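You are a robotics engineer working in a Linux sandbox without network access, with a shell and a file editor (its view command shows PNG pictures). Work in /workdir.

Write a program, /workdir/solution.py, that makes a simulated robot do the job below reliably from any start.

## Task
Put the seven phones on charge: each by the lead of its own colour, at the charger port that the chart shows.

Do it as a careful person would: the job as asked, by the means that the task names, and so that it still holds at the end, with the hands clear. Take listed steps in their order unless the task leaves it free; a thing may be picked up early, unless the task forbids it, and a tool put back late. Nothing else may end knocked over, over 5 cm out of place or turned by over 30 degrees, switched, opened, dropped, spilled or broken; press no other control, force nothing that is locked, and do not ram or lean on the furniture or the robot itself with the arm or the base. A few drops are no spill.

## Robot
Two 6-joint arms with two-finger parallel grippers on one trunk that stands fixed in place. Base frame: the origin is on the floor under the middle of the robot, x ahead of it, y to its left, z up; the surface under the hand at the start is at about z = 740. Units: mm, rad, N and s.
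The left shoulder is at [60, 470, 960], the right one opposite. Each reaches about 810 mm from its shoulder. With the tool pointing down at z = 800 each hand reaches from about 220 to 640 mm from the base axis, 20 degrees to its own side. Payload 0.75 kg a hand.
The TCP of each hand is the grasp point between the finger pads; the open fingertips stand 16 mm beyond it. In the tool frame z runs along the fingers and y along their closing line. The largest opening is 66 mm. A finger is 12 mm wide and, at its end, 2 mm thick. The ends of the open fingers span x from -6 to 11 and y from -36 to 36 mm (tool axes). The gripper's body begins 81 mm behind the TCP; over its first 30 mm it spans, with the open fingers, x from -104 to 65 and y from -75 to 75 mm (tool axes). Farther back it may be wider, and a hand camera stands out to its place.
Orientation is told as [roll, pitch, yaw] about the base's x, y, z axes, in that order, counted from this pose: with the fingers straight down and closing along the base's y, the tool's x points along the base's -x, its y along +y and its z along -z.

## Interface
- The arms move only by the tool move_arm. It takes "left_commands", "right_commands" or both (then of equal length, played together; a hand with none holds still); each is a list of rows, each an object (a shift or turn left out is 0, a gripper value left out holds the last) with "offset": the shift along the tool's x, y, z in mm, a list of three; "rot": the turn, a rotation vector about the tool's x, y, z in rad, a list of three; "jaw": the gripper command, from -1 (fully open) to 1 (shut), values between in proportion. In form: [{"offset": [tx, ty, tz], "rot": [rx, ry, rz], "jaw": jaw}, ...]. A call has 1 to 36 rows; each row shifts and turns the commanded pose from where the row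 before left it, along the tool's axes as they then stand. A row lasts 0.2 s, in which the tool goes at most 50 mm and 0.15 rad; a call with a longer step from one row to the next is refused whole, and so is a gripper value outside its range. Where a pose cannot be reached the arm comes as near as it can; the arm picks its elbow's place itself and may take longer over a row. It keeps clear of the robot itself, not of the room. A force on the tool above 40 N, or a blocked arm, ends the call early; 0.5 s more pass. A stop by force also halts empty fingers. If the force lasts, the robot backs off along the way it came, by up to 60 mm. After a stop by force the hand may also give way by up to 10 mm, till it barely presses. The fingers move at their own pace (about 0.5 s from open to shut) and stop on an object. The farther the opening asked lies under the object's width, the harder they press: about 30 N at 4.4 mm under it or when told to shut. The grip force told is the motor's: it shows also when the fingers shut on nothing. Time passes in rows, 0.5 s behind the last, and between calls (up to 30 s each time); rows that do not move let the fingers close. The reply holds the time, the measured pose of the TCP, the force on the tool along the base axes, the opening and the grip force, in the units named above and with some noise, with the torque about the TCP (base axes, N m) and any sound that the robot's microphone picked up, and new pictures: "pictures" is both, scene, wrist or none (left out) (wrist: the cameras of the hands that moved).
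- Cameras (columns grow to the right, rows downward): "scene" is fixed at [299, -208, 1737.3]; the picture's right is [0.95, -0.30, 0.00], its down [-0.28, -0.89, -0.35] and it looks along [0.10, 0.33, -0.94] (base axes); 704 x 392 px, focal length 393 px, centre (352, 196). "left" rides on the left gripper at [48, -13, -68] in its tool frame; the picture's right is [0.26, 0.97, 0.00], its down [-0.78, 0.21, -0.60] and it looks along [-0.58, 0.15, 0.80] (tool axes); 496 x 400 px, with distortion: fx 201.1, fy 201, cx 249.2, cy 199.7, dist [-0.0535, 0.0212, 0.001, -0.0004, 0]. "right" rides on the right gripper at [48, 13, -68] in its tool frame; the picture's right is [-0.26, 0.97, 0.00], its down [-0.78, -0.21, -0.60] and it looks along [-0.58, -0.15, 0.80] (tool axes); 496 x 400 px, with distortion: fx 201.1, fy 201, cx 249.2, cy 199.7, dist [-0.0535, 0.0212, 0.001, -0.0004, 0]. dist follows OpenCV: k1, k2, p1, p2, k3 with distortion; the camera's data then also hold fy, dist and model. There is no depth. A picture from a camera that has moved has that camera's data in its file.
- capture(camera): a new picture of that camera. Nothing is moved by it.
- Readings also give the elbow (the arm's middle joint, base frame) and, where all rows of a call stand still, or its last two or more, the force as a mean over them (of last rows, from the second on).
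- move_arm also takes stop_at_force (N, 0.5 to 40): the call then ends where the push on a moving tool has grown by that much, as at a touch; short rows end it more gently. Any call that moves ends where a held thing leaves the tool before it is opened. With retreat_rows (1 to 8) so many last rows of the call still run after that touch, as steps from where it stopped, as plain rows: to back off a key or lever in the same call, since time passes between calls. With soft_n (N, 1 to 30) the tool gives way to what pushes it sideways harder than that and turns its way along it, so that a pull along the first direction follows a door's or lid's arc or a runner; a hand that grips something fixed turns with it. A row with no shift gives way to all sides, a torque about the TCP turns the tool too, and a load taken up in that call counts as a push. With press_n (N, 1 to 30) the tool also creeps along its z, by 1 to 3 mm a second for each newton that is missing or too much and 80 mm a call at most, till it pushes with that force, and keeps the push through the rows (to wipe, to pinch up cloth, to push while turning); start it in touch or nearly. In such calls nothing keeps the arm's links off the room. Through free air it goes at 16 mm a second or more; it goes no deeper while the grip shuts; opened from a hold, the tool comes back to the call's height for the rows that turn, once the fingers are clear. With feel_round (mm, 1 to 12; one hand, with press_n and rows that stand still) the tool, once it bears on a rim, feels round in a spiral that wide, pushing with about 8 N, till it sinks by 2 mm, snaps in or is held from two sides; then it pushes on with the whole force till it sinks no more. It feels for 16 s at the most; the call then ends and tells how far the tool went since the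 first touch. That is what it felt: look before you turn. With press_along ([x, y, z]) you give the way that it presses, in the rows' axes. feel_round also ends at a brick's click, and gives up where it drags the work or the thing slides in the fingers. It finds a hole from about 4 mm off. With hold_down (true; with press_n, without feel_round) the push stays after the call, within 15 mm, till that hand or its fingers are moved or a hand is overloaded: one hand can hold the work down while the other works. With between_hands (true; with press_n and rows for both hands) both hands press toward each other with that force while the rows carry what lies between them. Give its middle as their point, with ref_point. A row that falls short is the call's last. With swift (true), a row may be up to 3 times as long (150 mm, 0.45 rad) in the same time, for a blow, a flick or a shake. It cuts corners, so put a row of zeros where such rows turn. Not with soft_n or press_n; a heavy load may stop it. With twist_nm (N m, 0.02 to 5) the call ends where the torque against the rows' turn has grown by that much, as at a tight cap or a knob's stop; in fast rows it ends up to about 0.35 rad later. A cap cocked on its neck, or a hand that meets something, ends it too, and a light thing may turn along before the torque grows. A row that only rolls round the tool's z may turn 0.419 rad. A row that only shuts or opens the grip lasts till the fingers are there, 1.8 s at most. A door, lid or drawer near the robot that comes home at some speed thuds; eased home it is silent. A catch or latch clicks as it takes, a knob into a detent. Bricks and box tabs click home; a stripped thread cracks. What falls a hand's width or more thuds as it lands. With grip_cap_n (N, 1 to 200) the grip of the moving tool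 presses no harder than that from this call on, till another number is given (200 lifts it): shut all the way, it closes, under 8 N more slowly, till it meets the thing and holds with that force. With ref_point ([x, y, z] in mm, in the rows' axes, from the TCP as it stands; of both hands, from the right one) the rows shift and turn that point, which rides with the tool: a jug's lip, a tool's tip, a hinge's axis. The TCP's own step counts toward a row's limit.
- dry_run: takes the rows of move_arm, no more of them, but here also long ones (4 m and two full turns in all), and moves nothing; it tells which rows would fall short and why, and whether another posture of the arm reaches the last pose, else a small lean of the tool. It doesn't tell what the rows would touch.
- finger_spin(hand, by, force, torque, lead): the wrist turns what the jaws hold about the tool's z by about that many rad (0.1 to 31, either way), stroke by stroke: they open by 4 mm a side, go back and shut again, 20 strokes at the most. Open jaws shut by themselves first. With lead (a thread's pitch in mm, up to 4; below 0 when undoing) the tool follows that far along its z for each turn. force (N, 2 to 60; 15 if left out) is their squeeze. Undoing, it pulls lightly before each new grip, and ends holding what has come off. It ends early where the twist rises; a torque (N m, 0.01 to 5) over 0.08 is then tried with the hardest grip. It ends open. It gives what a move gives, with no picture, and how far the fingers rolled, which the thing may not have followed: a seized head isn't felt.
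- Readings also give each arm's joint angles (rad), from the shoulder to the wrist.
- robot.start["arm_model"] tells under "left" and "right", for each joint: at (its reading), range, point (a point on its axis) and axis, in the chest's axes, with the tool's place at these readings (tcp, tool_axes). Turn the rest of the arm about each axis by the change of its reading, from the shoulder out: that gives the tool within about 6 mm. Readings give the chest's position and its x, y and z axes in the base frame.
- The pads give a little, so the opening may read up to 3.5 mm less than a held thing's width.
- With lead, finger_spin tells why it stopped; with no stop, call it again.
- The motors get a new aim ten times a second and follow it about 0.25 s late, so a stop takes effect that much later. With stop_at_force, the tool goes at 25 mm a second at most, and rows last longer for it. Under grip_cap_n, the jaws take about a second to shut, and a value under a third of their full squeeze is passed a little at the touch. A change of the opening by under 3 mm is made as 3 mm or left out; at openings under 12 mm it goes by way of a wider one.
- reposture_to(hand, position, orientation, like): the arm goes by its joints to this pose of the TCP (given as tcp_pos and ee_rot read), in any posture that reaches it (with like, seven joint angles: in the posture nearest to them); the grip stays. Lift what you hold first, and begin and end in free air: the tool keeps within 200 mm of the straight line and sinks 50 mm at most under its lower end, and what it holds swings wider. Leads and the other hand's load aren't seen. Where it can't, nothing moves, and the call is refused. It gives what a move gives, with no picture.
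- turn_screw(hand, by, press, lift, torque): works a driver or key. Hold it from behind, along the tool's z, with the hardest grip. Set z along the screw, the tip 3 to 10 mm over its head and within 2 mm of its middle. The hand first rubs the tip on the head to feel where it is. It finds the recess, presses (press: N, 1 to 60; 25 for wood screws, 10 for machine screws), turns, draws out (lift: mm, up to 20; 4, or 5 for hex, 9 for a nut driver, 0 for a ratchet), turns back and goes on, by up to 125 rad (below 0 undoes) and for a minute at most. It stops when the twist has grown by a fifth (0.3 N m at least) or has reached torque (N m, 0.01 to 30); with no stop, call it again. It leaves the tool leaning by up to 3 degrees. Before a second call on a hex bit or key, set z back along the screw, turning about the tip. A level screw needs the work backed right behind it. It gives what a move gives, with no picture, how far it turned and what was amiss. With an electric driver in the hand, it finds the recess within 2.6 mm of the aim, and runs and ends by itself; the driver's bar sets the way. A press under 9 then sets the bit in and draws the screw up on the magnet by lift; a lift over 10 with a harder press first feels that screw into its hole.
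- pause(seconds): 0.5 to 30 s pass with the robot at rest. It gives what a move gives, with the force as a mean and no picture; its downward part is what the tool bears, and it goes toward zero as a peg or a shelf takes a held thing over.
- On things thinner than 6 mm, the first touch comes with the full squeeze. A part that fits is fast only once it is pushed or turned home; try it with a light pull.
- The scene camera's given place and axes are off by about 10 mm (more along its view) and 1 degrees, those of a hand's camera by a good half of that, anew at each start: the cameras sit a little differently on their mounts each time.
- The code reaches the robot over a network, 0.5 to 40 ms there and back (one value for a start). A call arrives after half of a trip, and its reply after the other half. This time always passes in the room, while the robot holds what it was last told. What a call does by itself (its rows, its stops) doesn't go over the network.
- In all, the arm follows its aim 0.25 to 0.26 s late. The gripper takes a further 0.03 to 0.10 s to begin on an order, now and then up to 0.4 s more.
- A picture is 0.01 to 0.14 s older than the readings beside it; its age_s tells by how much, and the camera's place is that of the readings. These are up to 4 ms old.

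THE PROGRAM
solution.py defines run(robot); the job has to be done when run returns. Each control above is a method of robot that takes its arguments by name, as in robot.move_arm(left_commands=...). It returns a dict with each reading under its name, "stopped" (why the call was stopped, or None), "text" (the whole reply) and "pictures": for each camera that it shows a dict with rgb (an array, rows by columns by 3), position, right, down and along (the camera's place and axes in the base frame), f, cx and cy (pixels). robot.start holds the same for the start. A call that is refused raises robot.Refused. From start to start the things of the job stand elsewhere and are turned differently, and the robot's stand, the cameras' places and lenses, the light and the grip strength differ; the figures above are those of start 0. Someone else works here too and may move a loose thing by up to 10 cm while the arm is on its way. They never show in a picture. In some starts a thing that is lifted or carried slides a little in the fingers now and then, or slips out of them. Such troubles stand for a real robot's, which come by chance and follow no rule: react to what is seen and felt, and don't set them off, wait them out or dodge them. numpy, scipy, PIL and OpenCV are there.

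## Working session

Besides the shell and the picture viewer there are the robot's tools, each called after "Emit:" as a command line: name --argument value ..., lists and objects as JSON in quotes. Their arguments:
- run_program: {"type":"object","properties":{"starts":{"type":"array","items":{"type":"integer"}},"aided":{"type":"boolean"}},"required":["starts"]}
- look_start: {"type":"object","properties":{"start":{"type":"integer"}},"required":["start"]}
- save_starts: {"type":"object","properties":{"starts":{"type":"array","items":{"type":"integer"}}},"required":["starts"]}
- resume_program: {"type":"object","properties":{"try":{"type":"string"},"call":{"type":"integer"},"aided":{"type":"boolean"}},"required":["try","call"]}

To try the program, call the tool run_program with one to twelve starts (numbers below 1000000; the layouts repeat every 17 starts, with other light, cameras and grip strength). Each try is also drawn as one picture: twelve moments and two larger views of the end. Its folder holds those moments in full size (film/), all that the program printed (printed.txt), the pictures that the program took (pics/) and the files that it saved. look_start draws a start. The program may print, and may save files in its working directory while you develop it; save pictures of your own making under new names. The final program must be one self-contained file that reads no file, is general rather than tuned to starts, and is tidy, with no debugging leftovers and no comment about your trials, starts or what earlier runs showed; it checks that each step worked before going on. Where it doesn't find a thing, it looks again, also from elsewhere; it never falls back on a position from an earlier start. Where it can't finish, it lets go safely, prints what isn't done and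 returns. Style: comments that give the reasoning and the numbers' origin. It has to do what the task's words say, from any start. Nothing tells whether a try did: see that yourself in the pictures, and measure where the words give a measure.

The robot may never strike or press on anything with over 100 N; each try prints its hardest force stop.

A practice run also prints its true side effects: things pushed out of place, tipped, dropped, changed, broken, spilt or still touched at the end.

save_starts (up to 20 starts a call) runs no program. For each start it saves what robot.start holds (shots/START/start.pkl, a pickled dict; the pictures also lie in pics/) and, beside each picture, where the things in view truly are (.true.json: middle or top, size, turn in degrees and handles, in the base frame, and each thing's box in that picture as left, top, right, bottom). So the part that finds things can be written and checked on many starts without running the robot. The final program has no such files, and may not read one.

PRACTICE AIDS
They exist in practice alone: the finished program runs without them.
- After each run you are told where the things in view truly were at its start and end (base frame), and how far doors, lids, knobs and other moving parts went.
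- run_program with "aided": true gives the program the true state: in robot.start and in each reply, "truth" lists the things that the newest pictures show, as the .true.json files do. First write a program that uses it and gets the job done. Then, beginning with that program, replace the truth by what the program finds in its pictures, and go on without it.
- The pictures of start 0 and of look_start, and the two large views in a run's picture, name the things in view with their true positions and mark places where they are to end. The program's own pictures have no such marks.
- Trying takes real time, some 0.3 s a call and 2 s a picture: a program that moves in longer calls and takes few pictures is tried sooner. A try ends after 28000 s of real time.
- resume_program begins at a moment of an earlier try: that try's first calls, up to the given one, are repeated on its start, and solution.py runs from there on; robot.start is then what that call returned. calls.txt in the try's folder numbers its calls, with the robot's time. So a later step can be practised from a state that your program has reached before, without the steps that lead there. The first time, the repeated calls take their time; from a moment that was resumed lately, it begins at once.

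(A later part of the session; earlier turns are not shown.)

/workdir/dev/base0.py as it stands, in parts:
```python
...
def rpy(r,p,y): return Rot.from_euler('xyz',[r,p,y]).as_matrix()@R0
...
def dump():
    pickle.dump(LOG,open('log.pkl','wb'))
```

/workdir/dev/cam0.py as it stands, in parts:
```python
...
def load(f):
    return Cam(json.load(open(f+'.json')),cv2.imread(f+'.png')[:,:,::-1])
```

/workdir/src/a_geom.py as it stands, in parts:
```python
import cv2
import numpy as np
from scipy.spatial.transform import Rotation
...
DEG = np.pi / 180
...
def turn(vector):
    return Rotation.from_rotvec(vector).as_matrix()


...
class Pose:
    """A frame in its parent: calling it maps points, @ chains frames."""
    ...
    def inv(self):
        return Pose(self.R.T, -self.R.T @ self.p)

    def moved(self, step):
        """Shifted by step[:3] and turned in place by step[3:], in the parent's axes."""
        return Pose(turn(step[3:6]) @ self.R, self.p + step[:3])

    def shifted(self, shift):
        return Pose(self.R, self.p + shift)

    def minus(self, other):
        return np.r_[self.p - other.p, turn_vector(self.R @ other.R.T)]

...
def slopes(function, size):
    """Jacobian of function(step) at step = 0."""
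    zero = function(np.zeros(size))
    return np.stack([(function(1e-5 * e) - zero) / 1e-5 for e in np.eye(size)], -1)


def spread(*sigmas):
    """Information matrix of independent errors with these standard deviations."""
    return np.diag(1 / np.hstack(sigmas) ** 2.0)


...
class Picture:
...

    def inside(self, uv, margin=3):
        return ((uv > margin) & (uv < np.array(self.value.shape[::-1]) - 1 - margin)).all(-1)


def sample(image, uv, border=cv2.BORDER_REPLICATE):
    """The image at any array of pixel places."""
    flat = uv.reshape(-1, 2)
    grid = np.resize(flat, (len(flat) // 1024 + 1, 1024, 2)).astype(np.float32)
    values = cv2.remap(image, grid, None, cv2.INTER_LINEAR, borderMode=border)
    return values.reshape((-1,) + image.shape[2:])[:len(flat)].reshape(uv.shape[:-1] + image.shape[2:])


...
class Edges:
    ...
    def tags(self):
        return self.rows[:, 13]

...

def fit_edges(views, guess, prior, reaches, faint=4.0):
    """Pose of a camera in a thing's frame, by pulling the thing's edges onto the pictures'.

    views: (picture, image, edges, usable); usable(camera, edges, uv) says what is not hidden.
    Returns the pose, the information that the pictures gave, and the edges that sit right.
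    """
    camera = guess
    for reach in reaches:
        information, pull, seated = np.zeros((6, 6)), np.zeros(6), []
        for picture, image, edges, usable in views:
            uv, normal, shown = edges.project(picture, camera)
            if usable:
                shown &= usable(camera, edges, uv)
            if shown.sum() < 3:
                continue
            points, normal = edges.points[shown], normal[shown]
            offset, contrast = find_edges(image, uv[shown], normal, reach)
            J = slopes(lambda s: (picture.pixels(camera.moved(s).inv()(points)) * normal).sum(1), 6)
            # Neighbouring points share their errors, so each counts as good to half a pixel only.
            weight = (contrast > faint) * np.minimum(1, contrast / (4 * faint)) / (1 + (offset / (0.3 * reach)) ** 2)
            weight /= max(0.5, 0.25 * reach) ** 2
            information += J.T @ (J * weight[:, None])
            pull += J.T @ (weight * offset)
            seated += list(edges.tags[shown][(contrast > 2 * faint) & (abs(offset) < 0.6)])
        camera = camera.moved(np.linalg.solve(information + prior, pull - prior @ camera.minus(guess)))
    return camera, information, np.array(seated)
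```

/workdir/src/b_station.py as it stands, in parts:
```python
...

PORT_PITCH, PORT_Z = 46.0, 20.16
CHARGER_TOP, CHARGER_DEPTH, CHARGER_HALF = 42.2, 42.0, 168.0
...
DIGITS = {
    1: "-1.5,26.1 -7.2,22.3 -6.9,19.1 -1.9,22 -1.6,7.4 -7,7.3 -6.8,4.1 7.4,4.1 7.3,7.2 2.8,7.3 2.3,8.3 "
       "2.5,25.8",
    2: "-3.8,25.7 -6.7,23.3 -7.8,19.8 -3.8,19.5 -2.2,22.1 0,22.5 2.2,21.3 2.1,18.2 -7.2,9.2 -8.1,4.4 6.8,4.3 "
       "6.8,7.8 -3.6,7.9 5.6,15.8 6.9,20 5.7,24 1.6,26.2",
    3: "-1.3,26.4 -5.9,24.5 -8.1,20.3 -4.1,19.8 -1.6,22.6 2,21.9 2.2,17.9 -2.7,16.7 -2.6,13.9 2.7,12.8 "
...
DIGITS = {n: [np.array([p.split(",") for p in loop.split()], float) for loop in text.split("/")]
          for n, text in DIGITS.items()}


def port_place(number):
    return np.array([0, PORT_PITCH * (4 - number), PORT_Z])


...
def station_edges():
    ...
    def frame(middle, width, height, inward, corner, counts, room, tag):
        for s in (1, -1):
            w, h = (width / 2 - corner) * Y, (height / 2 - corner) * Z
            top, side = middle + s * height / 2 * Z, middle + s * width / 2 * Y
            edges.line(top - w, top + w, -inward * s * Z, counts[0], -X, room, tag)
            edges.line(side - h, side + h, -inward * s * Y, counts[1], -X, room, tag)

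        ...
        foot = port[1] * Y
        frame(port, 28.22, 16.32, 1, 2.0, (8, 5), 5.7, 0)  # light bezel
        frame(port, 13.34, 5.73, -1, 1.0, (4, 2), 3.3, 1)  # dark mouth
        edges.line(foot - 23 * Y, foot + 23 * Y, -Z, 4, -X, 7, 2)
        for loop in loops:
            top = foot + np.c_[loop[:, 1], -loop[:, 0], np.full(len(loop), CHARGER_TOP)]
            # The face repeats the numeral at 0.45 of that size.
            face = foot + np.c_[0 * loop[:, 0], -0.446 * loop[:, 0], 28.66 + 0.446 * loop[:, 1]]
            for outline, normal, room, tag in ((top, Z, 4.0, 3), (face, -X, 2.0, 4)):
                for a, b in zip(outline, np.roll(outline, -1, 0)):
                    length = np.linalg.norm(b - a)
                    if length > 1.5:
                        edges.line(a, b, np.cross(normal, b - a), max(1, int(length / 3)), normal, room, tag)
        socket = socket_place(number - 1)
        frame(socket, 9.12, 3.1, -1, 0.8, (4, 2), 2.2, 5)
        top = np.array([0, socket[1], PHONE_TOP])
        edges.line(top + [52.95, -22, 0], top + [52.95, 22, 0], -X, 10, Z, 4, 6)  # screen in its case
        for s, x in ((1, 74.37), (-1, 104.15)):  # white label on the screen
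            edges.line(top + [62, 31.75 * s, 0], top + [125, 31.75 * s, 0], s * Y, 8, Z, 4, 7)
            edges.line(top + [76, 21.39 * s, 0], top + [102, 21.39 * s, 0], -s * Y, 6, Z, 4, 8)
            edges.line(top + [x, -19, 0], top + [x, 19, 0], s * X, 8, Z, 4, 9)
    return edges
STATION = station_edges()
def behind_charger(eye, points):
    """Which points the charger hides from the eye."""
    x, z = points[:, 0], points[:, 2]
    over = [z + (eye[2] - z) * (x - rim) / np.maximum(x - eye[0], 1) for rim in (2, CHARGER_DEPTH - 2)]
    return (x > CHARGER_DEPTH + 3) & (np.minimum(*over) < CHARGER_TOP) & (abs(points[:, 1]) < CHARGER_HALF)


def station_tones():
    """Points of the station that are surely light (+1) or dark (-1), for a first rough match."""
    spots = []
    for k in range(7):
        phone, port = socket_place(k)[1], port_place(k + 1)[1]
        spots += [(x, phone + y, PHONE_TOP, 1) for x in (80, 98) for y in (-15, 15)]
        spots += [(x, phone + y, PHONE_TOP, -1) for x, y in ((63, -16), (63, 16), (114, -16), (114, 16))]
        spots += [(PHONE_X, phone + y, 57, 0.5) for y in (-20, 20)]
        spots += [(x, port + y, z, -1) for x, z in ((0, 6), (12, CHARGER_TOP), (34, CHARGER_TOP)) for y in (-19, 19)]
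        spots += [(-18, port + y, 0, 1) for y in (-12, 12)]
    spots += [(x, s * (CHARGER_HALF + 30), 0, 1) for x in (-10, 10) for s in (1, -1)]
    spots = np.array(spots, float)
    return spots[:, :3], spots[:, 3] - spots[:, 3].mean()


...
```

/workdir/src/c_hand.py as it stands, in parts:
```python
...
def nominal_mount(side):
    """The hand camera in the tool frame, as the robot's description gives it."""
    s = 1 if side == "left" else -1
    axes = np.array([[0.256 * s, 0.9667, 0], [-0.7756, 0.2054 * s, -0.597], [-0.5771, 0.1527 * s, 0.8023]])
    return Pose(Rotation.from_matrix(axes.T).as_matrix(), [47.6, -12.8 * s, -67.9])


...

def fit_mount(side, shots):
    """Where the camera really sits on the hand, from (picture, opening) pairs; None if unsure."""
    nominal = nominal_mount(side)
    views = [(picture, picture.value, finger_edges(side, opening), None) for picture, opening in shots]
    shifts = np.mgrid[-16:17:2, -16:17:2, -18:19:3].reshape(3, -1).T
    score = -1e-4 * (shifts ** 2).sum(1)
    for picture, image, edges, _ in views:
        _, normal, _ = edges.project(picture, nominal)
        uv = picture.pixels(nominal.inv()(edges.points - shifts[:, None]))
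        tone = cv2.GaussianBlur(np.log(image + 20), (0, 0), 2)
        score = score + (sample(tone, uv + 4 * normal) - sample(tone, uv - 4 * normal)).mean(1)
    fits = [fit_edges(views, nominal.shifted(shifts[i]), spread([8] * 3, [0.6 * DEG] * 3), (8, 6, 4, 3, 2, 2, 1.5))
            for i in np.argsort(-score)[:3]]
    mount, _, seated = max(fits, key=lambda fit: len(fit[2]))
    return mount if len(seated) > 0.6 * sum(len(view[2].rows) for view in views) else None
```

View /workdir/v/a.png

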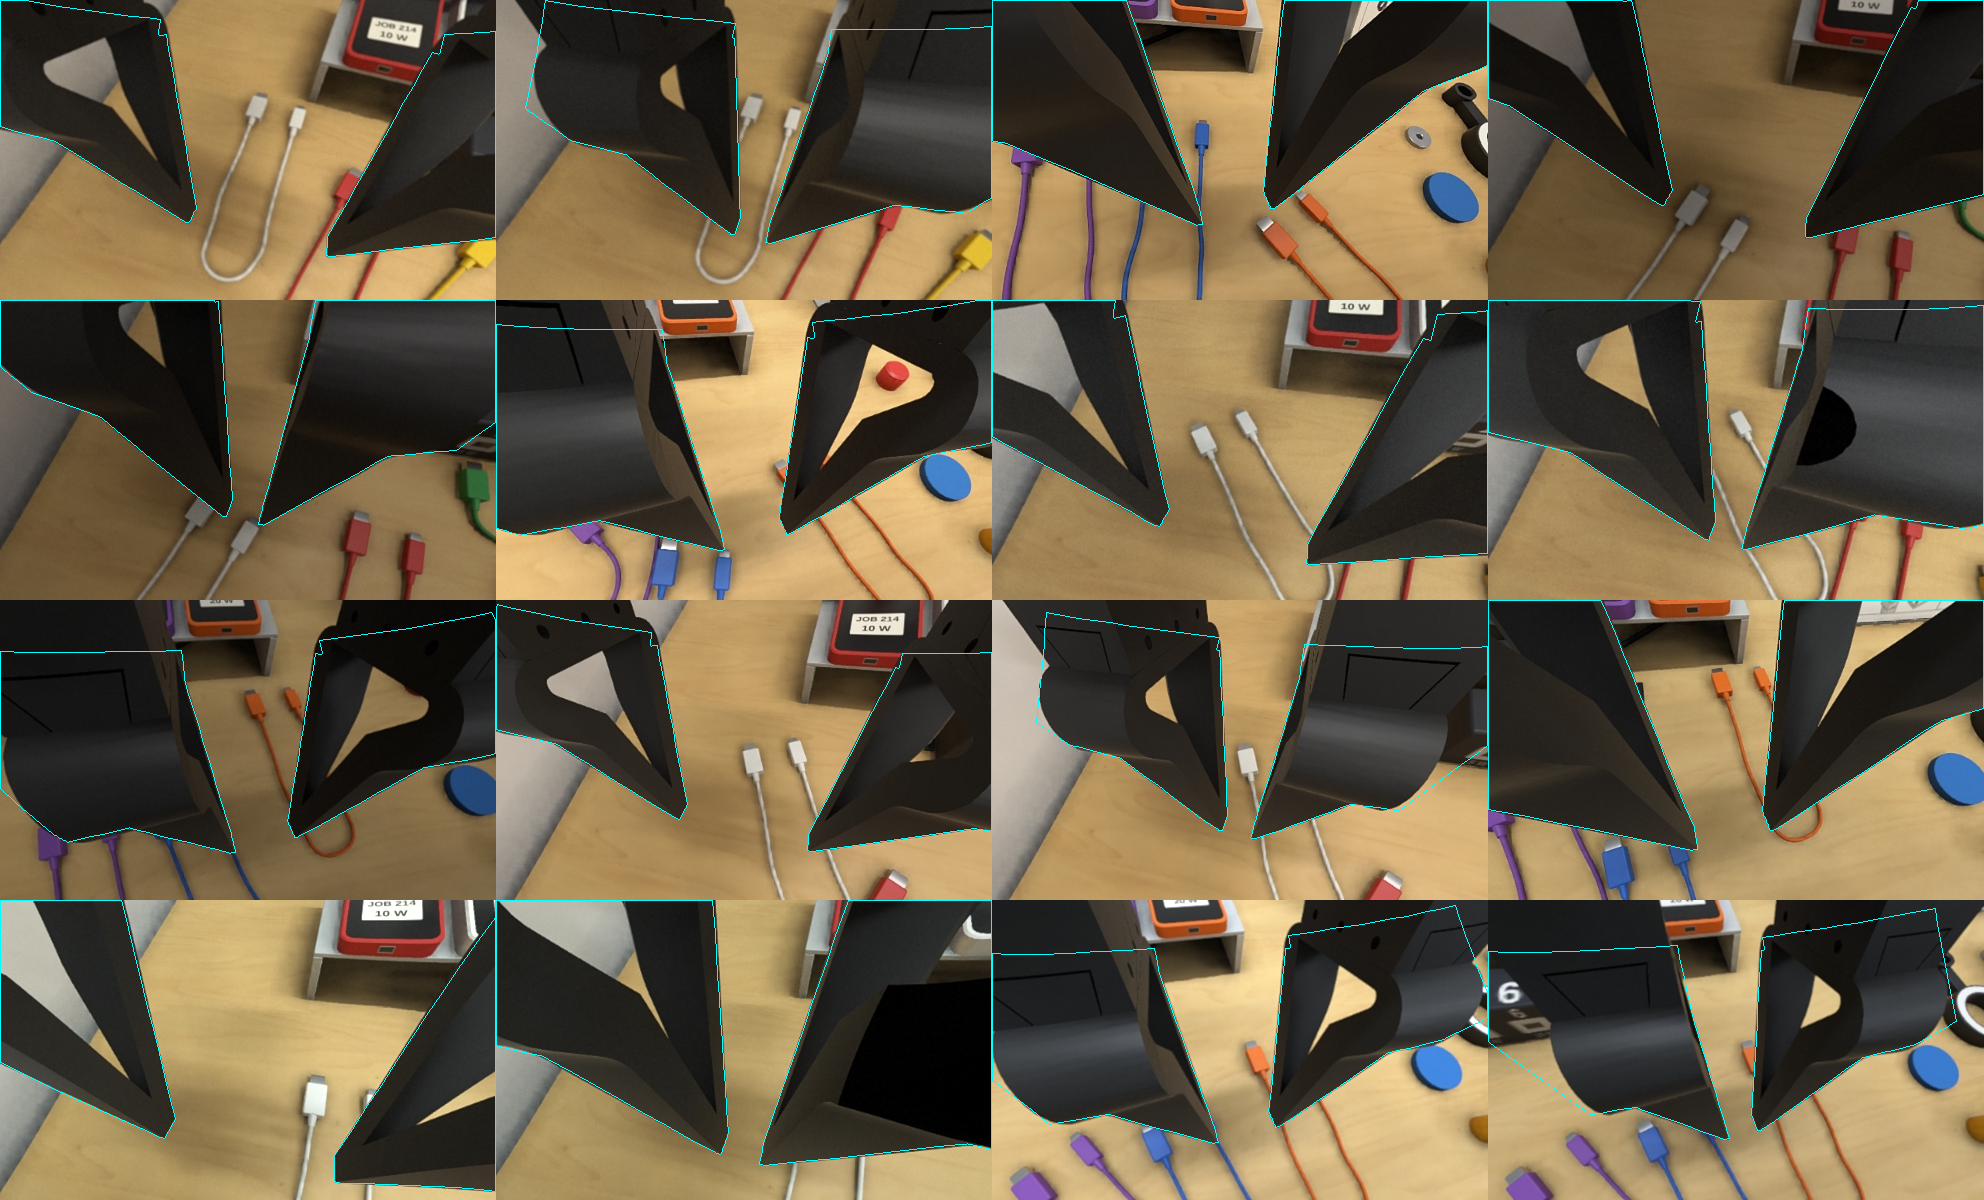

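```bash
cd /workdir; python - <<'E'
s=open('src/b_station.py').read()
s=s[:s.index('def station_tones')]+'''def numeral_scores(flat, size, squeezes):
    """How well each numeral matches at each place of a flattened view, with `size` px to its mm."""
    half = int(15 * size)
    padded = cv2.copyMakeBorder(flat, half, half, half, half, cv2.BORDER_REPLICATE)
    scores = {}
    for number, loops in DIGITS.items():
        maps = []
        for squeeze in squeezes:
            stamp = np.zeros((8 * half + 4, 8 * half + 4), np.float32)
            cv2.fillPoly(stamp, [np.round((loop - [0, DIGIT_MIDDLE]) @ squeeze * [1, -1] * 4 * size + 4 * half + 1.5)
                                 .astype(np.int32) for loop in loops], 1)
            stamp = cv2.GaussianBlur(cv2.resize(stamp, None, fx=0.25, fy=0.25, interpolation=cv2.INTER_AREA),
                                     (0, 0), 0.8 * size)
            maps.append(cv2.matchTemplate(padded, stamp, cv2.TM_CCOEFF_NORMED))
        scores[number] = np.max(maps, 0)
    return scores


def search_station(picture, camera, hidden):
    """Possible poses of the camera in the station's frame, given its rough pose in the base's.

    Ports and phones repeat, so only the numerals tell which part of the station is in view.
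    They are sought in a top view, which the arm's error of some degrees stretches and shears.
    """
    x, y = np.meshgrid(np.arange(700, 320, -1.0), np.arange(450, -300, -1.0), indexing="ij")
    uv = picture.pixels(camera.inv()(np.stack([x, y, np.full_like(x, TABLE_Z + CHARGER_TOP)], -1)))
    top = sample(picture.value, uv)
    clear = picture.inside(uv) & (sample(hidden, uv) == 0) & (cv2.blur(top ** 2, (15, 15)) - cv2.blur(top, (15, 15)) ** 2 > 100)
    squeezes = [np.array([[1, 0], [shear, tall]]) * size
                for size in (0.88, 1, 1.14) for tall in (0.88, 1.14) for shear in (-0.15, 0.15)]
    pixels, scores = [], []
    for score in numeral_scores(top, 1.0, squeezes).values():
        best = np.unravel_index(np.argmax(score * clear), score.shape)
        pixels.append(uv[best])
        scores.append(score[best])
    pixels = np.array(pixels)
    middles = np.array([[DIGIT_MIDDLE, port_place(n)[1], CHARGER_TOP] for n in DIGITS])
    prior = spread([300] * 3, [4 * DEG] * 3)

    def through(chosen, guess):
        pose = guess
        for _ in range(8):
            def misses(step):
                return (picture.pixels(pose.moved(step).inv()(middles[chosen])) - pixels[chosen]).ravel()
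            J = slopes(misses, 6)
            pose = pose.moved(-np.linalg.solve(J.T @ J + prior, J.T @ misses(np.zeros(6)) + prior @ pose.minus(guess)))
        return pose

    groups = {}
    for pair in combinations(np.argsort(scores)[-5:], 2):
        ray = camera.R @ np.r_[(pixels[pair[0]] - picture.centre) / picture.focal, 1]
        guess = Pose(camera.R, middles[pair[0]] + ray * (camera.p[2] - TABLE_Z - CHARGER_TOP) / min(ray[2], -0.1))
        pose = through(list(pair), guess)
        if np.linalg.norm(pose.minus(guess)[3:]) < 15 * DEG:
            agree = np.linalg.norm(picture.pixels(pose.inv()(middles)) - pixels, axis=1) < 6
            groups[tuple(np.flatnonzero(agree))] = guess
    poses = [through(list(group), groups[group]) for group in sorted(groups, key=len)[-2:] if len(group) > 1]
    # A row of points leaves the turn about that row open.
    return [Pose(turn(pitch * Y), middles[3]) @ pose.shifted(-middles[3])
            for pose in poses for pitch in np.arange(-6, 7, 3) * DEG]
'''
s=s.replace('PORT_PITCH, PORT_Z =','TABLE_Z = 740.0  # in the base frame, as the robot\'s description gives it\nPORT_PITCH, PORT_Z =').replace('''          for n, text in DIGITS.items()}
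''','''          for n, text in DIGITS.items()}
DIGIT_MIDDLE = 15.2
''')
open('src/b_station.py','w').write(s)
s=open('src/a_geom.py').read()
s=s.replace('import cv2\n','from itertools import combinations\n\nimport cv2\n',1)
s=s.replace('''    def inside(self''','''    def cover(self, solids):
        """Mask of the pixels that these convex solids (camera-frame corners) cover."""
        mask = np.zeros(self.value.shape, np.uint8)
        for corners in solids:
            hull = cv2.convexHull((corners[:, :2] / np.maximum(corners[:, 2:], 1)).astype(np.float32))[:, 0]
            rim = np.concatenate([np.linspace(a, b, 12) for a, b in zip(hull, np.roll(hull, -1, 0))])
            rim /= np.maximum(1, np.linalg.norm(rim, axis=1, keepdims=True) / 1.9)
            uv = self.pixels(10 * np.c_[rim, np.ones(len(rim))])
            cv2.fillPoly(mask, [np.round(8 * uv).astype(np.int32)], 1, shift=3)
        return mask

    def inside(self''')
s=s.replace('''    Returns the pose, the information that the pictures gave, and the edges that sit right.
''','')
s=s.replace('''def fit_edges(''','''# information: what the pictures say of the pose; seated: tags of the edges that sit right;
# share: their part of all edges that should show.
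Fit = namedtuple("Fit", "pose information seated share")


def fit_edges(''').replace('from itertools','from collections import namedtuple\nfrom itertools')
s=s.replace('information, pull, seated = np.zeros((6, 6)), np.zeros(6), []','information, pull, seated, count = np.zeros((6, 6)), np.zeros(6), [], 0')
s=s.replace('''            seated += ''','''            count += shown.sum()
            seated += ''').replace('return camera, information, np.array(seated)','return Fit(camera, information, np.array(seated), len(seated) / max(count, 1))')
open('src/a_geom.py','w').write(s)
s=open('src/c_hand.py').read()
s=s.replace('''def fit_mount''','''# Two convex solids round a finger's blade and knuckle, with y counted from its inner face.
FINGER = [np.array([[-0.4, -0.1, 16], [9.3, -0.1, 16], [9.3, 2, 16], [-24, 7, -50], [19.7, 4.9, -23.8],
                    [17.8, 20, -27.3], [20.7, 28.1, -43.5], [-30.8, 75, -37.5]]),
          np.array([[10, 9, -22.3], [11.8, 24.5, -32.4], [28.1, 7, -48.4], [32.1, 21.4, -55], [-33, 85, -55],
                    [-21.2, 5.8, -55], [4, 28, -24.7], [25.9, 28.8, -43.9], [-20, 8, -90], [-30, 85, -90]])]


def finger_mask(picture, mount, opening):
    view = mount.inv()
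    return picture.cover([view((part + opening / 2 * Y) * [1, s, 1]) for part in FINGER for s in (1, -1)])


def fit_mount''')
s=s.replace('''    mount, _, seated = max(fits, key=lambda fit: len(fit[2]))
    return mount if len(seated) > 0.6 * sum(len(view[2].rows) for view in views) else None''','''    best = max(fits, key=lambda fit: fit.share)
    return best.pose if best.share > 0.7 else None''').replace("    mount, _, seated","    XX")
open('src/c_hand.py','w').write(s)
E
cat > dev/t1.py <<'E'
import pickle,glob,time,sys
exec(''.join(open(f).read() for f in sorted(glob.glob('/workdir/src/[a-c]_*.py'))))
np.set_printoptions(suppress=True,linewidth=200,precision=2)
sys.path.insert(0,'dev');from kin import rpy
OUT={}
for run in sorted(glob.glob('runs/007*')):
    log=pickle.load(open(run+'/log.pkl','rb'))
    for side in ('left','right'):
        t=time.time()
        m=fit_mount(side,[(Picture(l['r']['pictures'][side]),l['r'][side+'_opening']) for l in log if l['tag']=='f' and l['side']==side][:2])
        print(run,side,m and m.minus(nominal_mount(side))*np.r_[1,1,1,57,57,57],round(time.time()-t,2))
        if m is None: m=nominal_mount(side).shifted([-11,1,-3])
        S=None;obs=[]
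        for l in log:
            if l['tag']!='s' or l['side']!=side or not l['r']['pictures']: continue
            r=l['r'];pic=Picture(r['pictures'][side]);cam=Pose(rpy(*r[side+'_ee_rot']),r[side+'_tcp_pos'])@m
            hid=cv2.dilate(finger_mask(pic,m,r[side+'_opening']),np.ones((7,7)))
            def usable(cam,edges,uv): return ~behind_charger(cam.p,edges.points)&(sample(hid,uv)==0)
            V=[(pic,pic.value,STATION,usable)];t=time.time()
            if S is None:
                fits=[fit_edges(V,g,spread([20]*3,[.06]*3),(5,4,3,3,2,2,1.5)) for g in search_station(pic,cam,hid)]
                print([len(f[2]) for f in fits],time.time()-t);c,I,se,sh=max(fits,key=lambda f:len(f[2]));S=cam@c.inv()
            else:
                fits=[fit_edges(V,(S.inv()@cam).shifted(d),spread([20]*3,[.06]*3),(12,10,8,6,5,4,3,3,2,2,1.5)) for d in [np.zeros(3),6*Y,-6*Y,6*Z,-6*Z,8*X,-8*X]]
                c,I,se,sh=max(fits,key=lambda f:len(f[2]))
            print('%d/%.2f'%(len(se),sh),end=' ')
            obs.append((np.array(r[side+'_joint angles']),c.R,c.p,I,len(se),sh))
        print('\n',S.minus(Pose())*np.r_[1,1,1,57,57,57]);OUT[run,side]=(m.R,m.p,obs)
pickle.dump(OUT,open('dev/obs.pkl','wb'))
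E
python dev/t1.py
```

```text
runs/007_start10 left [ 2.49  4.91 -1.01 -0.56 -0.21 -0.13] 0.19
[66, 64, 50, 36, 28, 433, 433, 434, 434, 435] 0.6095843315124512
435/0.95 88/0.25 23/0.24 42/0.19 469/0.90 574/0.93 192/0.86 114/0.42 23/0.15 62/0.32 139/0.87 245/0.91 18/0.49 113/0.27 
 [519.46  92.44 742.8    5.44  -2.57  -4.22]
runs/007_start10 right [ 4.76 -0.33 12.13  0.82  0.18  0.26] 0.14
[412, 412, 412, 412, 166, 412, 412, 412, 412, 156] 0.5914204120635986
412/1.00 75/0.17 60/0.24 495/0.94 319/0.97 38/0.13 35/0.32 181/0.87 182/0.92 
 [503.85  82.16 727.15   3.99   4.87  -4.68]
runs/007_start14 left [ 5.89 -1.73  6.61 -0.72 -0.04  0.06] 0.19
[459, 459, 460, 460, 460] 0.5340538024902344
460/0.97 365/0.96 147/0.95 242/0.96 517/0.93 571/0.95 244/0.94 224/0.92 159/0.92 129/0.91 165/0.87 243/0.92 0/0.00 439/0.95 
 [509.73  80.27 742.3    0.46  -0.96  -1.52]
runs/007_start14 right [-2.49  5.28 -0.56  1.12  0.14  0.21] 0.15
[401, 401, 401, 401, 292] 0.5207357406616211
401/1.00 354/0.97 215/1.00 471/0.97 327/0.98 174/0.96 78/0.90 96/0.90 151/0.94 
 [507.84  79.83 731.5   -1.43   1.44   0.17]
runs/007_start2 left [-4.23  0.02  3.99  0.24 -0.36 -0.1 ] 0.15
[453, 454, 454, 454, 454, 454, 454, 454, 454, 454] 0.6115193367004395
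454/0.98 397/0.97 48/0.27 90/0.40 509/0.96 583/0.95 262/0.94 176/0.96 123/0.95 176/0.86 142/0.90 271/0.95 0/0.00 345/0.94 
 [504.85  79.27 740.96  -2.64   0.7    1.06]
runs/007_start2 right [-2.02  7.09 -5.01  0.6  -0.12 -0.39] 0.15
[475, 475, 475, 476, 476] 0.5155003070831299
476/0.99 366/0.95 70/0.28 518/0.97 238/0.93 140/0.95 89/0.93 86/0.89 161/0.95 
 [513.57  93.14 741.96   3.     0.94  -3.05]
runs/007_start7 left [ 4.9  -0.45 -6.06 -0.2   0.25 -0.47] 0.16
[487, 487, 487, 487, 487, 487, 487, 487, 487, 487] 0.6213243007659912
487/0.98 426/0.97 201/0.96 282/0.97 559/0.95 597/0.97 255/0.91 257/0.93 196/0.97 171/0.90 207/0.88 240/0.94 0/0.00 147/0.29 
 [509.46 114.28 729.7    2.92   1.95   0.61]
runs/007_start7 right [-4.79 -3.11 10.97  0.13 -0.15  0.47] 0.15
[414, 415, 415, 414, 415] 0.5024776458740234
415/1.00 326/0.96 150/1.00 406/0.94 245/0.94 143/0.95 122/0.92 118/0.84 201/0.93 
 [507.82  96.32 741.21   2.48   0.92  -1.58]
runs/007_start8 left [-12.13   4.67  11.39  -0.33  -0.51   0.01] 0.17
[452, 453, 453, 454, 451, 452, 453, 453, 454, 454] 0.6098535060882568
454/0.98 455/0.98 167/0.98 194/0.97 456/0.97 492/0.93 209/0.95 221/0.97 158/0.98 251/0.90 186/0.87 311/0.96 16/0.35 87/0.23 
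 [513.52 107.48 733.76   1.11   1.48   1.5 ]
runs/007_start8 right [ 3.64  3.23 -6.33 -0.4   0.32  0.82] 0.14
[418, 418, 418, 417, 417] 0.4990103244781494
418/0.98 342/0.95 255/0.97 489/0.96 304/0.92 187/0.90 73/0.90 108/0.89 154/0.94 
 [511.35  89.39 734.    -1.4   -0.08   0.73]
```

```bash
cd /workdir; cat > dev/t3.py <<'E'
import pickle,glob,time,sys
exec(''.join(open(f).read() for f in sorted(glob.glob('/workdir/src/[a-c]_*.py'))))
np.set_printoptions(suppress=True,linewidth=200,precision=2)
sys.path.insert(0,'dev');from kin import *
from scipy.optimize import least_squares
O=pickle.load(open('dev/obs.pkl','rb'))
SC=np.r_[1,1,1,57.3,57.3,57.3]
for run in sorted(glob.glob('runs/007*')):
    st=pickle.load(open(run+'/start.pkl','rb'));K={s:Kin(st,s) for s in ('left','right')}
    D=[(i,s,Pose(*O[run,s][:2]),o) for i,s in enumerate(K) for o in O[run,s][2] if o[5]>.8]
    def res(x,raw=False):
        S=Pose(turn(x[3]*Z),[510+x[0],90+x[1],740+x[2]]);out=[]
        for i,s,m,(q,R,p,I,n,sh) in D:
            v=x[4+18*i:][:18]
            pp,RR,J=K[s].fk(q[J6],True)
            pp,RR=K[s].fk(q[J6]+v[:6]+v[12:18]*J[2]/400)
            cam=S.inv()@Pose(RR,pp)@m.moved(v[6:12]);e=cam.minus(Pose(R,p))
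            C=np.linalg.inv(I+1e-6*np.eye(6))+np.diag(np.r_[[.5]*3,[.003]*3]**2)
            if raw: out.append(np.r_[i,e*SC,(cam(m.inv().p)-Pose(R,p)(m.inv().p))])
            else: out.append(np.linalg.solve(np.linalg.cholesky(C),e))
        if raw: return np.array(out)
        return np.r_[np.concatenate(out),x/np.r_[100,100,3,.1,np.tile(np.r_[[.04]*6,[1]*3,[.008]*3,G],2)]]
    for G in ([1e-5]*6,[1e-5,.01,.01,1e-5,1e-5,1e-5]):
        f=least_squares(res,np.zeros(40),x_scale='jac');r=res(f.x,True)
        print(run,round(f.cost,1),len(D),f.x[:4]*[1,1,1,57],'rms',np.sqrt((r[:,1:]**2).mean(0)))
        for i in (0,1): v=f.x[4+18*i:];print('   ',v[:6]*57.3,v[6:12]*SC,v[13:15]*57.3)
    if '14' in run: print(r)
E
python dev/t3.py
```

```text
runs/007_start10 29.5 11 [ 1.28 -6.71  1.91 -0.33] rms [1.17 0.45 2.51 0.07 0.76 0.09 0.87 0.37 1.66]
    [-0.63 -0.7   0.44  3.96 -1.84  2.9 ] [-0.33  0.56 -0.59 -0.07 -0.18 -0.21] [ 0. -0.]
    [ 1.33 -0.17  0.39 -5.26 -0.03 -1.96] [-0.86  0.6  -1.08  0.38 -0.45 -0.23] [-0. -0.]
runs/007_start10 28.8 11 [ 1.33 -6.9   1.45 -0.35] rms [1.15 0.46 2.47 0.07 0.76 0.09 0.85 0.39 1.62]
    [-0.61 -0.36  0.19  3.97 -1.82  2.91] [-0.42  0.61 -0.57 -0.03 -0.21 -0.22] [ 0.19 -0.24]
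    [ 1.34 -0.18  0.21 -5.26 -0.05 -1.92] [-0.93  0.53 -0.86  0.4  -0.46 -0.22] [-0.02 -0.27]
runs/007_start14 44.7 22 [0.05 0.77 1.91 0.22] rms [1.95 1.28 2.26 0.21 0.59 0.39 1.79 0.77 1.66]
    [-0.93 -0.43  0.13  2.02  0.45 -0.84] [-0.4   0.59 -0.62  0.31 -0.07 -0.06] [-0. -0.]
    [ 0.63  0.02 -0.39 -1.46 -0.13  1.95] [-0.59  0.1  -0.69  0.03 -0.    0.02] [-0. -0.]
runs/007_start14 42.9 22 [0.05 0.55 1.52 0.21] rms [1.94 1.26 2.18 0.21 0.59 0.39 1.78 0.74 1.59]
    [-0.91 -0.33 -0.18  2.04  0.37 -0.83] [-0.49  0.61 -0.3   0.24 -0.09 -0.06] [ 0.08 -0.46]
    [ 0.63 -0.12 -0.33 -1.49 -0.13  1.99] [-0.51  0.03 -0.52  0.01  0.02  0.04] [-0.1   0.04]
[[ 0.    0.61 -0.11 -0.21  0.    0.04 -0.14  0.65 -0.31 -0.27]
 [ 0.   -0.75  0.19 -0.27 -0.08 -0.03  0.04 -0.74  0.22 -0.22]
 [ 0.    0.58 -0.2   0.48  0.08  0.06  0.1   0.53 -0.02  0.42]
 [ 0.    0.2  -0.25  0.23  0.11 -0.18  0.17  0.22  0.03  0.51]
 [ 0.    0.25 -0.4   0.43  0.04  0.05  0.11  0.2  -0.23  0.37]
 [ 0.    0.01 -0.21  0.77 -0.04  0.08 -0.03 -0.   -0.27  0.64]
 [ 0.   -0.31  0.88 -1.47  0.12 -0.    0.15 -0.35  1.14 -1.43]
 [ 0.    0.08  1.25 -0.31 -0.1  -0.23 -0.24  0.24  0.88 -0.03]
 [ 0.   -0.06  1.21 -0.77 -0.01 -0.11 -0.24  0.05  0.88 -0.63]
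 [ 0.   -0.86  1.49 -4.81  0.13 -1.33 -0.58 -0.47  0.8  -3.13]
 [ 0.   -1.77 -0.04 -3.83 -0.25 -1.38 -0.13 -0.98 -0.3  -2.67]
 [ 0.   -0.37 -0.68 -0.74 -0.07 -0.35  0.04 -0.1  -0.68 -0.35]
 [ 0.   -0.43 -0.97 -0.12  0.07 -0.02  0.08 -0.43 -0.81 -0.08]
 [ 1.    0.5   0.02  0.52 -0.08  0.06 -0.06  0.47 -0.08  0.47]
 [ 1.   -0.5  -0.24  0.12 -0.05 -0.09  0.12 -0.47 -0.09  0.25]
 [ 1.    0.16 -0.14 -0.09 -0.04  0.05 -0.25  0.06 -0.5  -0.15]
 [ 1.    0.19  0.51  0.21 -0.05  0.13  0.04  0.15  0.54  0.04]
 [ 1.   -0.6  -0.11 -0.39  0.16 -0.18  0.08 -0.48  0.08 -0.19]
 [ 1.   -0.25 -0.45 -0.86 -0.04 -0.1   0.17 -0.14 -0.24 -0.71]
 [ 1.    8.36 -5.15 -4.51  0.86 -0.39  1.63  8.06 -2.52 -3.73]
 [ 1.   -2.38 -0.16 -5.84  0.22 -1.83  0.12 -1.13  0.11 -3.97]
 [ 1.   -0.42 -0.14 -2.56 -0.06 -0.42  0.1   0.01 -0.09 -2.08]]
runs/007_start2 43.8 19 [-2.49  2.97 -0.14  0.35] rms [1.19 0.75 2.74 0.15 0.75 0.27 1.1  0.43 1.84]
    [-0.3   0.11  0.05 -0.39  1.26 -2.21] [-0.52  0.38 -0.73  0.19 -0.25  0.05] [-0. -0.]
    [ 0.51  0.34 -0.23 -0.91 -0.38 -3.33] [-0.81 -0.09 -1.15  0.2  -0.1  -0.18] [-0. -0.]
runs/007_start2 42.8 19 [-2.66  2.98 -0.08  0.36] rms [1.17 0.74 2.69 0.15 0.75 0.27 1.09 0.43 1.8 ]
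    [-0.28 -0.08 -0.05 -0.39  1.19 -2.17] [-0.57  0.39 -0.45  0.11 -0.23  0.05] [-0.08 -0.26]
    [ 0.53  0.28 -0.2  -0.91 -0.37 -3.33] [-0.81 -0.13 -1.15  0.19 -0.09 -0.17] [-0.03  0.01]
runs/007_start7 40.4 21 [ 1.11 -2.57  0.62 -0.43] rms [0.87 0.46 1.92 0.08 0.52 0.13 0.59 0.39 1.3 ]
    [ 1.39  0.15 -0.37 -3.08 -0.9   4.57] [-0.2  -0.58 -0.4   0.03 -0.08 -0.06] [-0. -0.]
    [-0.18  0.04  0.01 -0.7   0.48 -2.2 ] [-0.82  0.03 -0.58  0.2  -0.13 -0.12] [-0. -0.]
runs/007_start7 39.3 21 [ 1.06 -2.66  0.41 -0.43] rms [0.84 0.47 1.84 0.08 0.52 0.13 0.56 0.41 1.23]
    [ 1.42  0.11 -0.58 -3.09 -0.99  4.6 ] [-0.28 -0.5  -0.07 -0.08 -0.08 -0.07] [-0.01 -0.36]
    [-0.17  0.03 -0.02 -0.71  0.47 -2.19] [-0.8  -0.03 -0.51  0.19 -0.14 -0.11] [-0.01 -0.06]
runs/007_start8 452.2 21 [ 7.98  1.87  4.32 -0.11] rms [2.22 2.58 3.17 0.24 0.91 0.41 1.9  2.4  2.47]
    [ 0.25  0.42 -0.64 -2.62 -1.23  1.64] [-2.53 -1.31 -2.77  0.01 -0.31  0.18] [-0. -0.]
    [-0.46 -0.38 -0.72 -0.58 -0.62  1.08] [-0.55  1.77  0.67  0.75  0.49 -0.32] [ 0. -0.]
runs/007_start8 430.3 21 [ 7.69  1.98  3.59 -0.07] rms [2.19 2.41 2.92 0.28 0.91 0.4  1.89 2.26 2.22]
    [ 0.36 -0.17 -1.13 -2.75 -1.56  1.81] [-2.55 -0.75 -1.17 -0.37 -0.22  0.1 ] [-0.28 -1.07]
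    [-0.4   0.36 -1.75 -0.49 -0.66  1.05] [-1.02  1.44  0.81  0.77  0.37 -0.29] [ 0.46 -1.26]
```

```bash
cd /workdir; python - <<'E'
s=open('src/a_geom.py').read()
a=s.index('            J = slopes(lambda s: (picture.pixels');b=s.index('            count += shown')
s=s[:a]+'''            J = slopes(lambda s: (picture.pixels(camera.moved(s).inv()(points)) * normal).sum(1), 6)
            # Neighbouring points share their errors, so each counts as good to half a pixel only.
            weight = (contrast > faint) * np.minimum(1, contrast / (4 * faint)) / (1 + (offset / (0.3 * reach)) ** 2)
            weight /= max(0.5, 0.25 * reach) ** 2
            # Blur makes bright parts look fatter: each kind of edge may be off as a whole.
            kinds = edges.tags[shown][:, None] == np.unique(edges.tags)
            A = np.c_[J, offset, kinds]
            N = A.T @ (A * weight[:, None])
            N = N[:7, :7] - N[:7, 7:] @ np.linalg.solve(N[7:, 7:] + spread([bloom] * kinds.shape[1]), N[7:, :7])
            information += N[:6, :6]
            pull += N[:6, 6]
'''+s[b:]
s=s.replace('faint=4.0):','faint=4.0, bloom=0.2):')
open('src/a_geom.py','w').write(s)
s=open('src/b_station.py').read()
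s=s.replace('''-inward * s * Y, counts[1], -X, room, tag)''','''-inward * s * Y, counts[1], -X, room, tag + 0.5)''')
s=s.replace('''normal, room, tag)
''','''normal, room,
                                   tag + 0.5 * (abs(b - a)[1] < 0.7 * length))
''')
open('src/b_station.py','w').write(s)
E
python dev/t1.py | grep -A2 -E "start8|start14"; sed -i "s/if '14' in run/if '8' in run or '14' in run/; s/for G in .*/for G in ([1e-5]*6,):/" dev/t3.py; python dev/t3.py
```

```text
runs/007_start14 left [ 5.95 -1.65  6.45 -0.69 -0.05  0.1 ] 0.14
[461, 461, 461, 461, 461] 0.4599490165710449
461/0.97 366/0.96 147/0.95 243/0.96 521/0.94 571/0.95 242/0.93 222/0.92 160/0.93 130/0.92 162/0.87 238/0.92 0/0.00 437/0.94 
--
runs/007_start14 right [-2.51  5.24 -0.5   1.11  0.15  0.19] 0.13
[401, 401, 401, 401, 254] 0.42357730865478516
401/1.00 354/0.97 214/0.99 472/0.97 328/0.98 164/0.90 85/0.98 97/0.92 151/0.94 
--
runs/007_start8 left [-12.19   4.64  11.63  -0.35  -0.48  -0.01] 0.14
[452, 452, 452, 452, 389, 452, 452, 452, 452, 452] 0.5545415878295898
452/0.98 456/0.98 168/0.98 192/0.96 457/0.97 492/0.93 209/0.95 221/0.97 158/0.98 245/0.84 185/0.87 311/0.96 13/0.33 79/0.21 
--
runs/007_start8 right [ 3.66  3.19 -6.41 -0.42  0.32  0.81] 0.15
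[416, 417, 417, 418, 417] 0.5115969181060791
418/0.98 342/0.95 256/0.98 488/0.95 306/0.93 188/0.90 74/0.91 109/0.89 155/0.95 
runs/007_start10 26.2 11 [ 1.35 -6.32  2.24 -0.29] rms [1.04 0.43 2.09 0.06 0.63 0.09 0.78 0.36 1.39]
    [-0.68 -0.75  0.48  3.98 -1.82  2.91] [-0.28  0.51 -0.71 -0.05 -0.17 -0.2 ] [ 0. -0.]
    [ 1.36 -0.14  0.35 -5.33 -0.04 -1.88] [-1.06  0.6  -1.05  0.39 -0.46 -0.24] [-0. -0.]
runs/007_start14 39.4 22 [0.02 0.87 2.24 0.24] rms [2.28 1.48 2.33 0.24 0.54 0.48 2.17 0.83 1.77]
    [-0.94 -0.47  0.14  2.01  0.47 -0.79] [-0.4   0.58 -0.57  0.3  -0.06 -0.06] [-0. -0.]
    [ 0.64 -0.   -0.38 -1.49 -0.14  1.98] [-0.62  0.1  -0.75  0.05 -0.02  0.02] [-0.  0.]
[[ 0.    0.76 -0.27 -0.11 -0.04 -0.02 -0.15  0.81 -0.49 -0.1 ]
 [ 0.   -0.48  0.07  0.17 -0.07 -0.02  0.04 -0.47  0.11  0.2 ]
 [ 0.    0.35 -0.16  0.32  0.1   0.03  0.1   0.31  0.02  0.3 ]
 [ 0.    0.26 -0.28  0.19  0.11 -0.21  0.16  0.29 -0.02  0.51]
 [ 0.    0.34 -0.47  0.41  0.01  0.01  0.1   0.31 -0.33  0.41]
 [ 0.    0.06 -0.4   0.75 -0.08  0.01 -0.03  0.07 -0.45  0.72]
 [ 0.   -0.31  0.87 -1.49  0.09  0.    0.13 -0.35  1.09 -1.46]
 [ 0.    0.07  1.45 -0.45 -0.1  -0.23 -0.28  0.24  1.03 -0.16]
 [ 0.   -0.22  1.19 -0.77  0.03 -0.07 -0.19 -0.14  0.94 -0.67]
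 [ 0.   -0.62  1.82 -4.72  0.15 -1.23 -0.61 -0.29  1.1  -3.17]
 [ 0.   -1.44  0.18 -2.92 -0.22 -1.03 -0.16 -0.8  -0.09 -2.07]
 [ 0.   -0.46 -0.67 -0.87 -0.06 -0.34  0.05 -0.2  -0.66 -0.5 ]
 [ 0.   -0.4  -0.95  0.04  0.06  0.05  0.07 -0.47 -0.82 -0.  ]
 [ 1.    0.41 -0.03  0.45 -0.07  0.02 -0.07  0.39 -0.14  0.44]
 [ 1.   -0.48 -0.24 -0.02 -0.07 -0.09  0.11 -0.45 -0.11  0.1 ]
 [ 1.    0.18 -0.21 -0.27 -0.04  0.02 -0.24  0.1  -0.56 -0.29]
 [ 1.    0.16  0.48  0.25 -0.03  0.07  0.04  0.14  0.52  0.16]
 [ 1.   -0.5  -0.05 -0.17  0.16 -0.14  0.06 -0.41  0.11 -0.03]
 [ 1.   -0.35 -0.34 -1.09 -0.04 -0.18  0.14 -0.21 -0.17 -0.83]
 [ 1.   10.21 -6.18 -6.83  1.03 -0.72  2.06  9.98 -2.9  -5.57]
 [ 1.   -2.15 -0.52 -5.39  0.26 -1.67  0.21 -0.94 -0.12 -3.73]
 [ 1.   -0.41 -0.22 -2.63 -0.03 -0.42  0.12  0.03 -0.12 -2.16]]
runs/007_start2 38.1 19 [-2.47  2.75  0.52  0.32] rms [1.69 1.04 3.02 0.2  0.72 0.41 1.7  0.5  2.13]
    [-0.29  0.05  0.04 -0.4   1.29 -2.22] [-0.52  0.35 -0.78  0.18 -0.27  0.06] [-0. -0.]
    [ 0.5   0.26 -0.19 -0.9  -0.35 -3.32] [-0.78 -0.09 -1.17  0.22 -0.11 -0.17] [0. 0.]
runs/007_start7 38.2 21 [ 1.19 -2.51  0.97 -0.45] rms [1.2  0.61 2.66 0.13 0.65 0.3  1.2  0.37 1.92]
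    [ 1.4   0.13 -0.38 -3.1  -0.87  4.56] [-0.23 -0.5  -0.44  0.05 -0.11 -0.08] [-0. -0.]
    [-0.2  -0.05  0.11 -0.71  0.4  -2.14] [-0.79  0.3  -0.65  0.25 -0.17 -0.16] [-0.  0.]
runs/007_start8 464.8 21 [ 8.17  1.63  4.3  -0.15] rms [3.25 2.77 5.   0.25 1.5  0.51 2.56 2.45 3.66]
    [ 0.29  0.44 -0.68 -2.67 -1.24  1.63] [-2.52 -1.12 -2.83  0.04 -0.36  0.16] [-0. -0.]
    [-0.5  -0.38 -0.71 -0.59 -0.59  1.1 ] [-0.41  1.81  0.69  0.71  0.46 -0.32] [ 0. -0.]
[[  0.     1.66  -1.2    0.16   0.24  -0.28  -0.16   1.71  -1.36   0.51]
 [  0.    -1.37   1.5   -0.15  -0.02  -0.33  -0.17  -1.29   1.31   0.22]
 [  0.     0.56   1.95  -3.54   0.19   0.1    0.59   0.46   2.67  -3.63]
 [  0.     2.61  -0.2    0.27  -0.01  -0.17   0.2    2.66   0.01   0.46]
 [  0.     0.35  -3.21   0.6   -0.02   0.12  -0.07   0.31  -3.3    0.47]
 [  0.     1.25  -1.27   1.69  -0.     0.06  -0.02   1.23  -1.29   1.63]
 [  0.    -2.05   1.21  -1.45  -0.05   0.43  -0.09  -2.21   1.09  -1.93]
 [  0.    -0.64   4.19   1.57  -0.19   0.07  -0.49  -0.61   3.58   1.48]
 [  0.    -0.92   3.48  -0.41  -0.07  -0.16  -0.41  -0.8    3.01  -0.24]
 [  0.   -12.19  -0.57 -19.82  -0.3   -6.27  -0.09  -8.58  -0.83 -13.91]
 [  0.    -1.41  -2.18  -2.86  -0.32  -1.25   0.51  -1.09  -1.9   -1.99]
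 [  0.     0.35   1.37   1.25  -0.34   0.46  -0.69   0.11   0.5    0.79]
 [  1.     1.05   4.39   0.44  -0.11  -0.52   0.     1.13   4.38   1.29]
 [  1.    -2.39  -1.98   0.68  -0.1   -0.31   0.54  -2.32  -1.19   1.15]
 [  1.     4.07  -0.26  -0.76  -0.04   0.11  -0.92   3.76  -1.64  -0.91]
 [  1.    -0.99   2.96   1.72   0.02  -0.12   0.12  -0.9    3.15   1.89]
 [  1.    -3.01  -2.33  -4.32  -0.05  -0.28   0.33  -2.77  -1.87  -3.88]
 [  1.     0.87  -5.36  -0.87  -0.07  -0.26   0.17   1.07  -5.15  -0.46]
 [  1.     2.84  -5.83  -5.12   0.53  -1.32   1.52   3.08  -3.37  -3.06]
 [  1.    -2.52   0.34  -7.14   0.48  -1.79  -0.06  -1.33   0.59  -5.3 ]
 [  1.    -1.86  -1.79  -1.23   0.57  -0.3    0.46  -1.42  -0.66  -1.04]]
```

```bash
cd /workdir; python - <<'E'
import pickle,glob,sys,numpy as np
sys.path.insert(0,'dev');from kin import *
np.set_printoptions(suppress=True,linewidth=200,precision=2)
for run in sorted(glob.glob('runs/007*')):
    st=pickle.load(open(run+'/start.pkl','rb'));log=pickle.load(open(run+'/log.pkl','rb'))
    print(run,st['chest position'],st['chest axes'],st['arm_model']['left']['point'][:2],st['arm_model']['left']['axis'][:2],[(st['pictures'][s]['f'],st['pictures'][s]['cx'],st['pictures'][s]['cy']) for s in('left','right')])
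    E=[]
    for l in log:
        s=l['side'];r=l['r'];p,R=Kin(st,s).fk(np.array(r[s+'_joint angles'])[J6]);E.append(np.r_[p-r[s+'_tcp_pos'],lg(R@rpy(*r[s+'_ee_rot']).T)*57])
    print(np.abs(E).max(0))
    if '8' in run:
        for l in log:
            if l['r']['pictures'] and l['tag']=='s': print(l['side'],l['cp'],np.array(l['r'][l['side']+'_tcp_pos'])-l['cp'],l['r']['pictures'][l['side']].get('age_s'),l['r']['stopped'])
E
```

```text
runs/007_start10 [-0.1, 0.1, 959.9] [[1.0, 0.0, 0.0], [0.0, 1.0, 0.0], [0.0, 0.0, 1.0]] [[60.0, 470.0, -48.0], [60.0, 470.0, 0.0]] [[0.0, 0.0, -1.0], [0.4787, 0.878, 0.0]] [(201.1, 249.2, 199.7), (201.1, 249.2, 199.7)]
[0.54 0.84 0.64 0.14 0.12 0.13]
runs/007_start14 [-0.0, -0.0, 960.1] [[1.0, -0.0002, 0.0], [0.0002, 1.0, 0.0], [0.0, 0.0, 1.0]] [[60.0, 470.0, -48.0], [60.0, 470.0, 0.0]] [[0.0, 0.0, -1.0], [0.2684, 0.9633, 0.0]] [(201.1, 249.2, 199.7), (201.1, 249.2, 199.7)]
[0.51 0.77 0.7  0.14 0.13 0.12]
runs/007_start2 [0.1, 0.0, 959.9] [[1.0, -0.0002, 0.0], [0.0002, 1.0, 0.0], [0.0, 0.0, 1.0]] [[60.0, 470.0, -48.0], [60.0, 470.0, 0.0]] [[0.0, 0.0, -1.0], [0.6505, 0.7595, 0.0]] [(201.1, 249.2, 199.7), (201.1, 249.2, 199.7)]
[0.56 0.77 0.67 0.09 0.11 0.15]
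runs/007_start7 [-0.2, 0.0, 960.0] [[1.0, -0.0002, 0.0], [0.0002, 1.0, 0.0], [0.0, 0.0, 1.0]] [[60.0, 470.0, -48.0], [60.0, 470.0, 0.0]] [[0.0, 0.0, -1.0], [0.2778, 0.9607, 0.0]] [(201.1, 249.2, 199.7), (201.1, 249.2, 199.7)]
[0.67 0.52 0.87 0.15 0.15 0.13]
runs/007_start8 [0.0, -0.1, 960.2] [[1.0, -0.0002, 0.0], [0.0002, 1.0, 0.0], [0.0, 0.0, 1.0]] [[60.0, 470.0, -48.0], [60.0, 470.0, 0.0]] [[0.0, 0.0, -1.0], [0.4616, 0.8871, 0.0]] [(201.1, 249.2, 199.7), (201.1, 249.2, 199.7)]
[0.56 0.52 0.7  0.1  0.08 0.16]
left [430. 150. 920.] [-0.5  5.2  0.5] 0.111 None
left [430. 300. 900.] [ 2.2 -1.   0.5] 0.122 None
left [450. 350. 830.] [-2.3 -1.8  2.6] 0.134 None
left [500. 300. 850.] [-0.6  2.9  1.7] 0.124 None
left [500. 150. 850.] [-0.5  3.4  1.3] 0.122 None
left [490.  20. 850.] [ 2.   4.6 -1. ] 0.111 None
left [440.  30. 800.] [  4.5   4.5 -11. ] 0.134 None
left [440. 150. 800.] [ 3.4  0.6 -5.3] 0.113 None
left [440. 240. 800.] [ 2.1 -1.4 -2.8] 0.112 None
left [380. 250. 800.] [ 2.  -2.7 -2.1] 0.132 None
left [380. 100. 800.] [3.7 5.8 1.3] 0.14 None
left [350. 150. 850.] [ 2.2 -0.8 -4.9] 0.128 None
left [400. 420. 800.] [ 4.6 -4.1  5. ] 0.131 None
left [450. 200. 900.] [-1.1  4.8  0.2] 0.133 None
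right [430.   0. 920.] [-1.1 -2.1 -0.8] 0.14 None
right [ 430. -150.  900.] [ 0.6  2.9 -3.2] 0.128 None
right [ 500. -150.  850.] [-3.6  1.2  1.7] 0.14 None
right [490.   0. 850.] [-1.2  0.4 -0.4] 0.129 None
right [440.   0. 800.] [3.3 2.3 0.1] 0.128 None
right [440. -50. 800.] [-0.1  1.2 -9. ] 0.142 None
right [ 380. -150.  800.] [ 1.8  3.6 -1.9] 0.129 None
right [380. -20. 800.] [ 1.2 -1.6  1.1] 0.115 None
right [350. -50. 850.] [ 0.3  2.4 -5.8] 0.126 None
```

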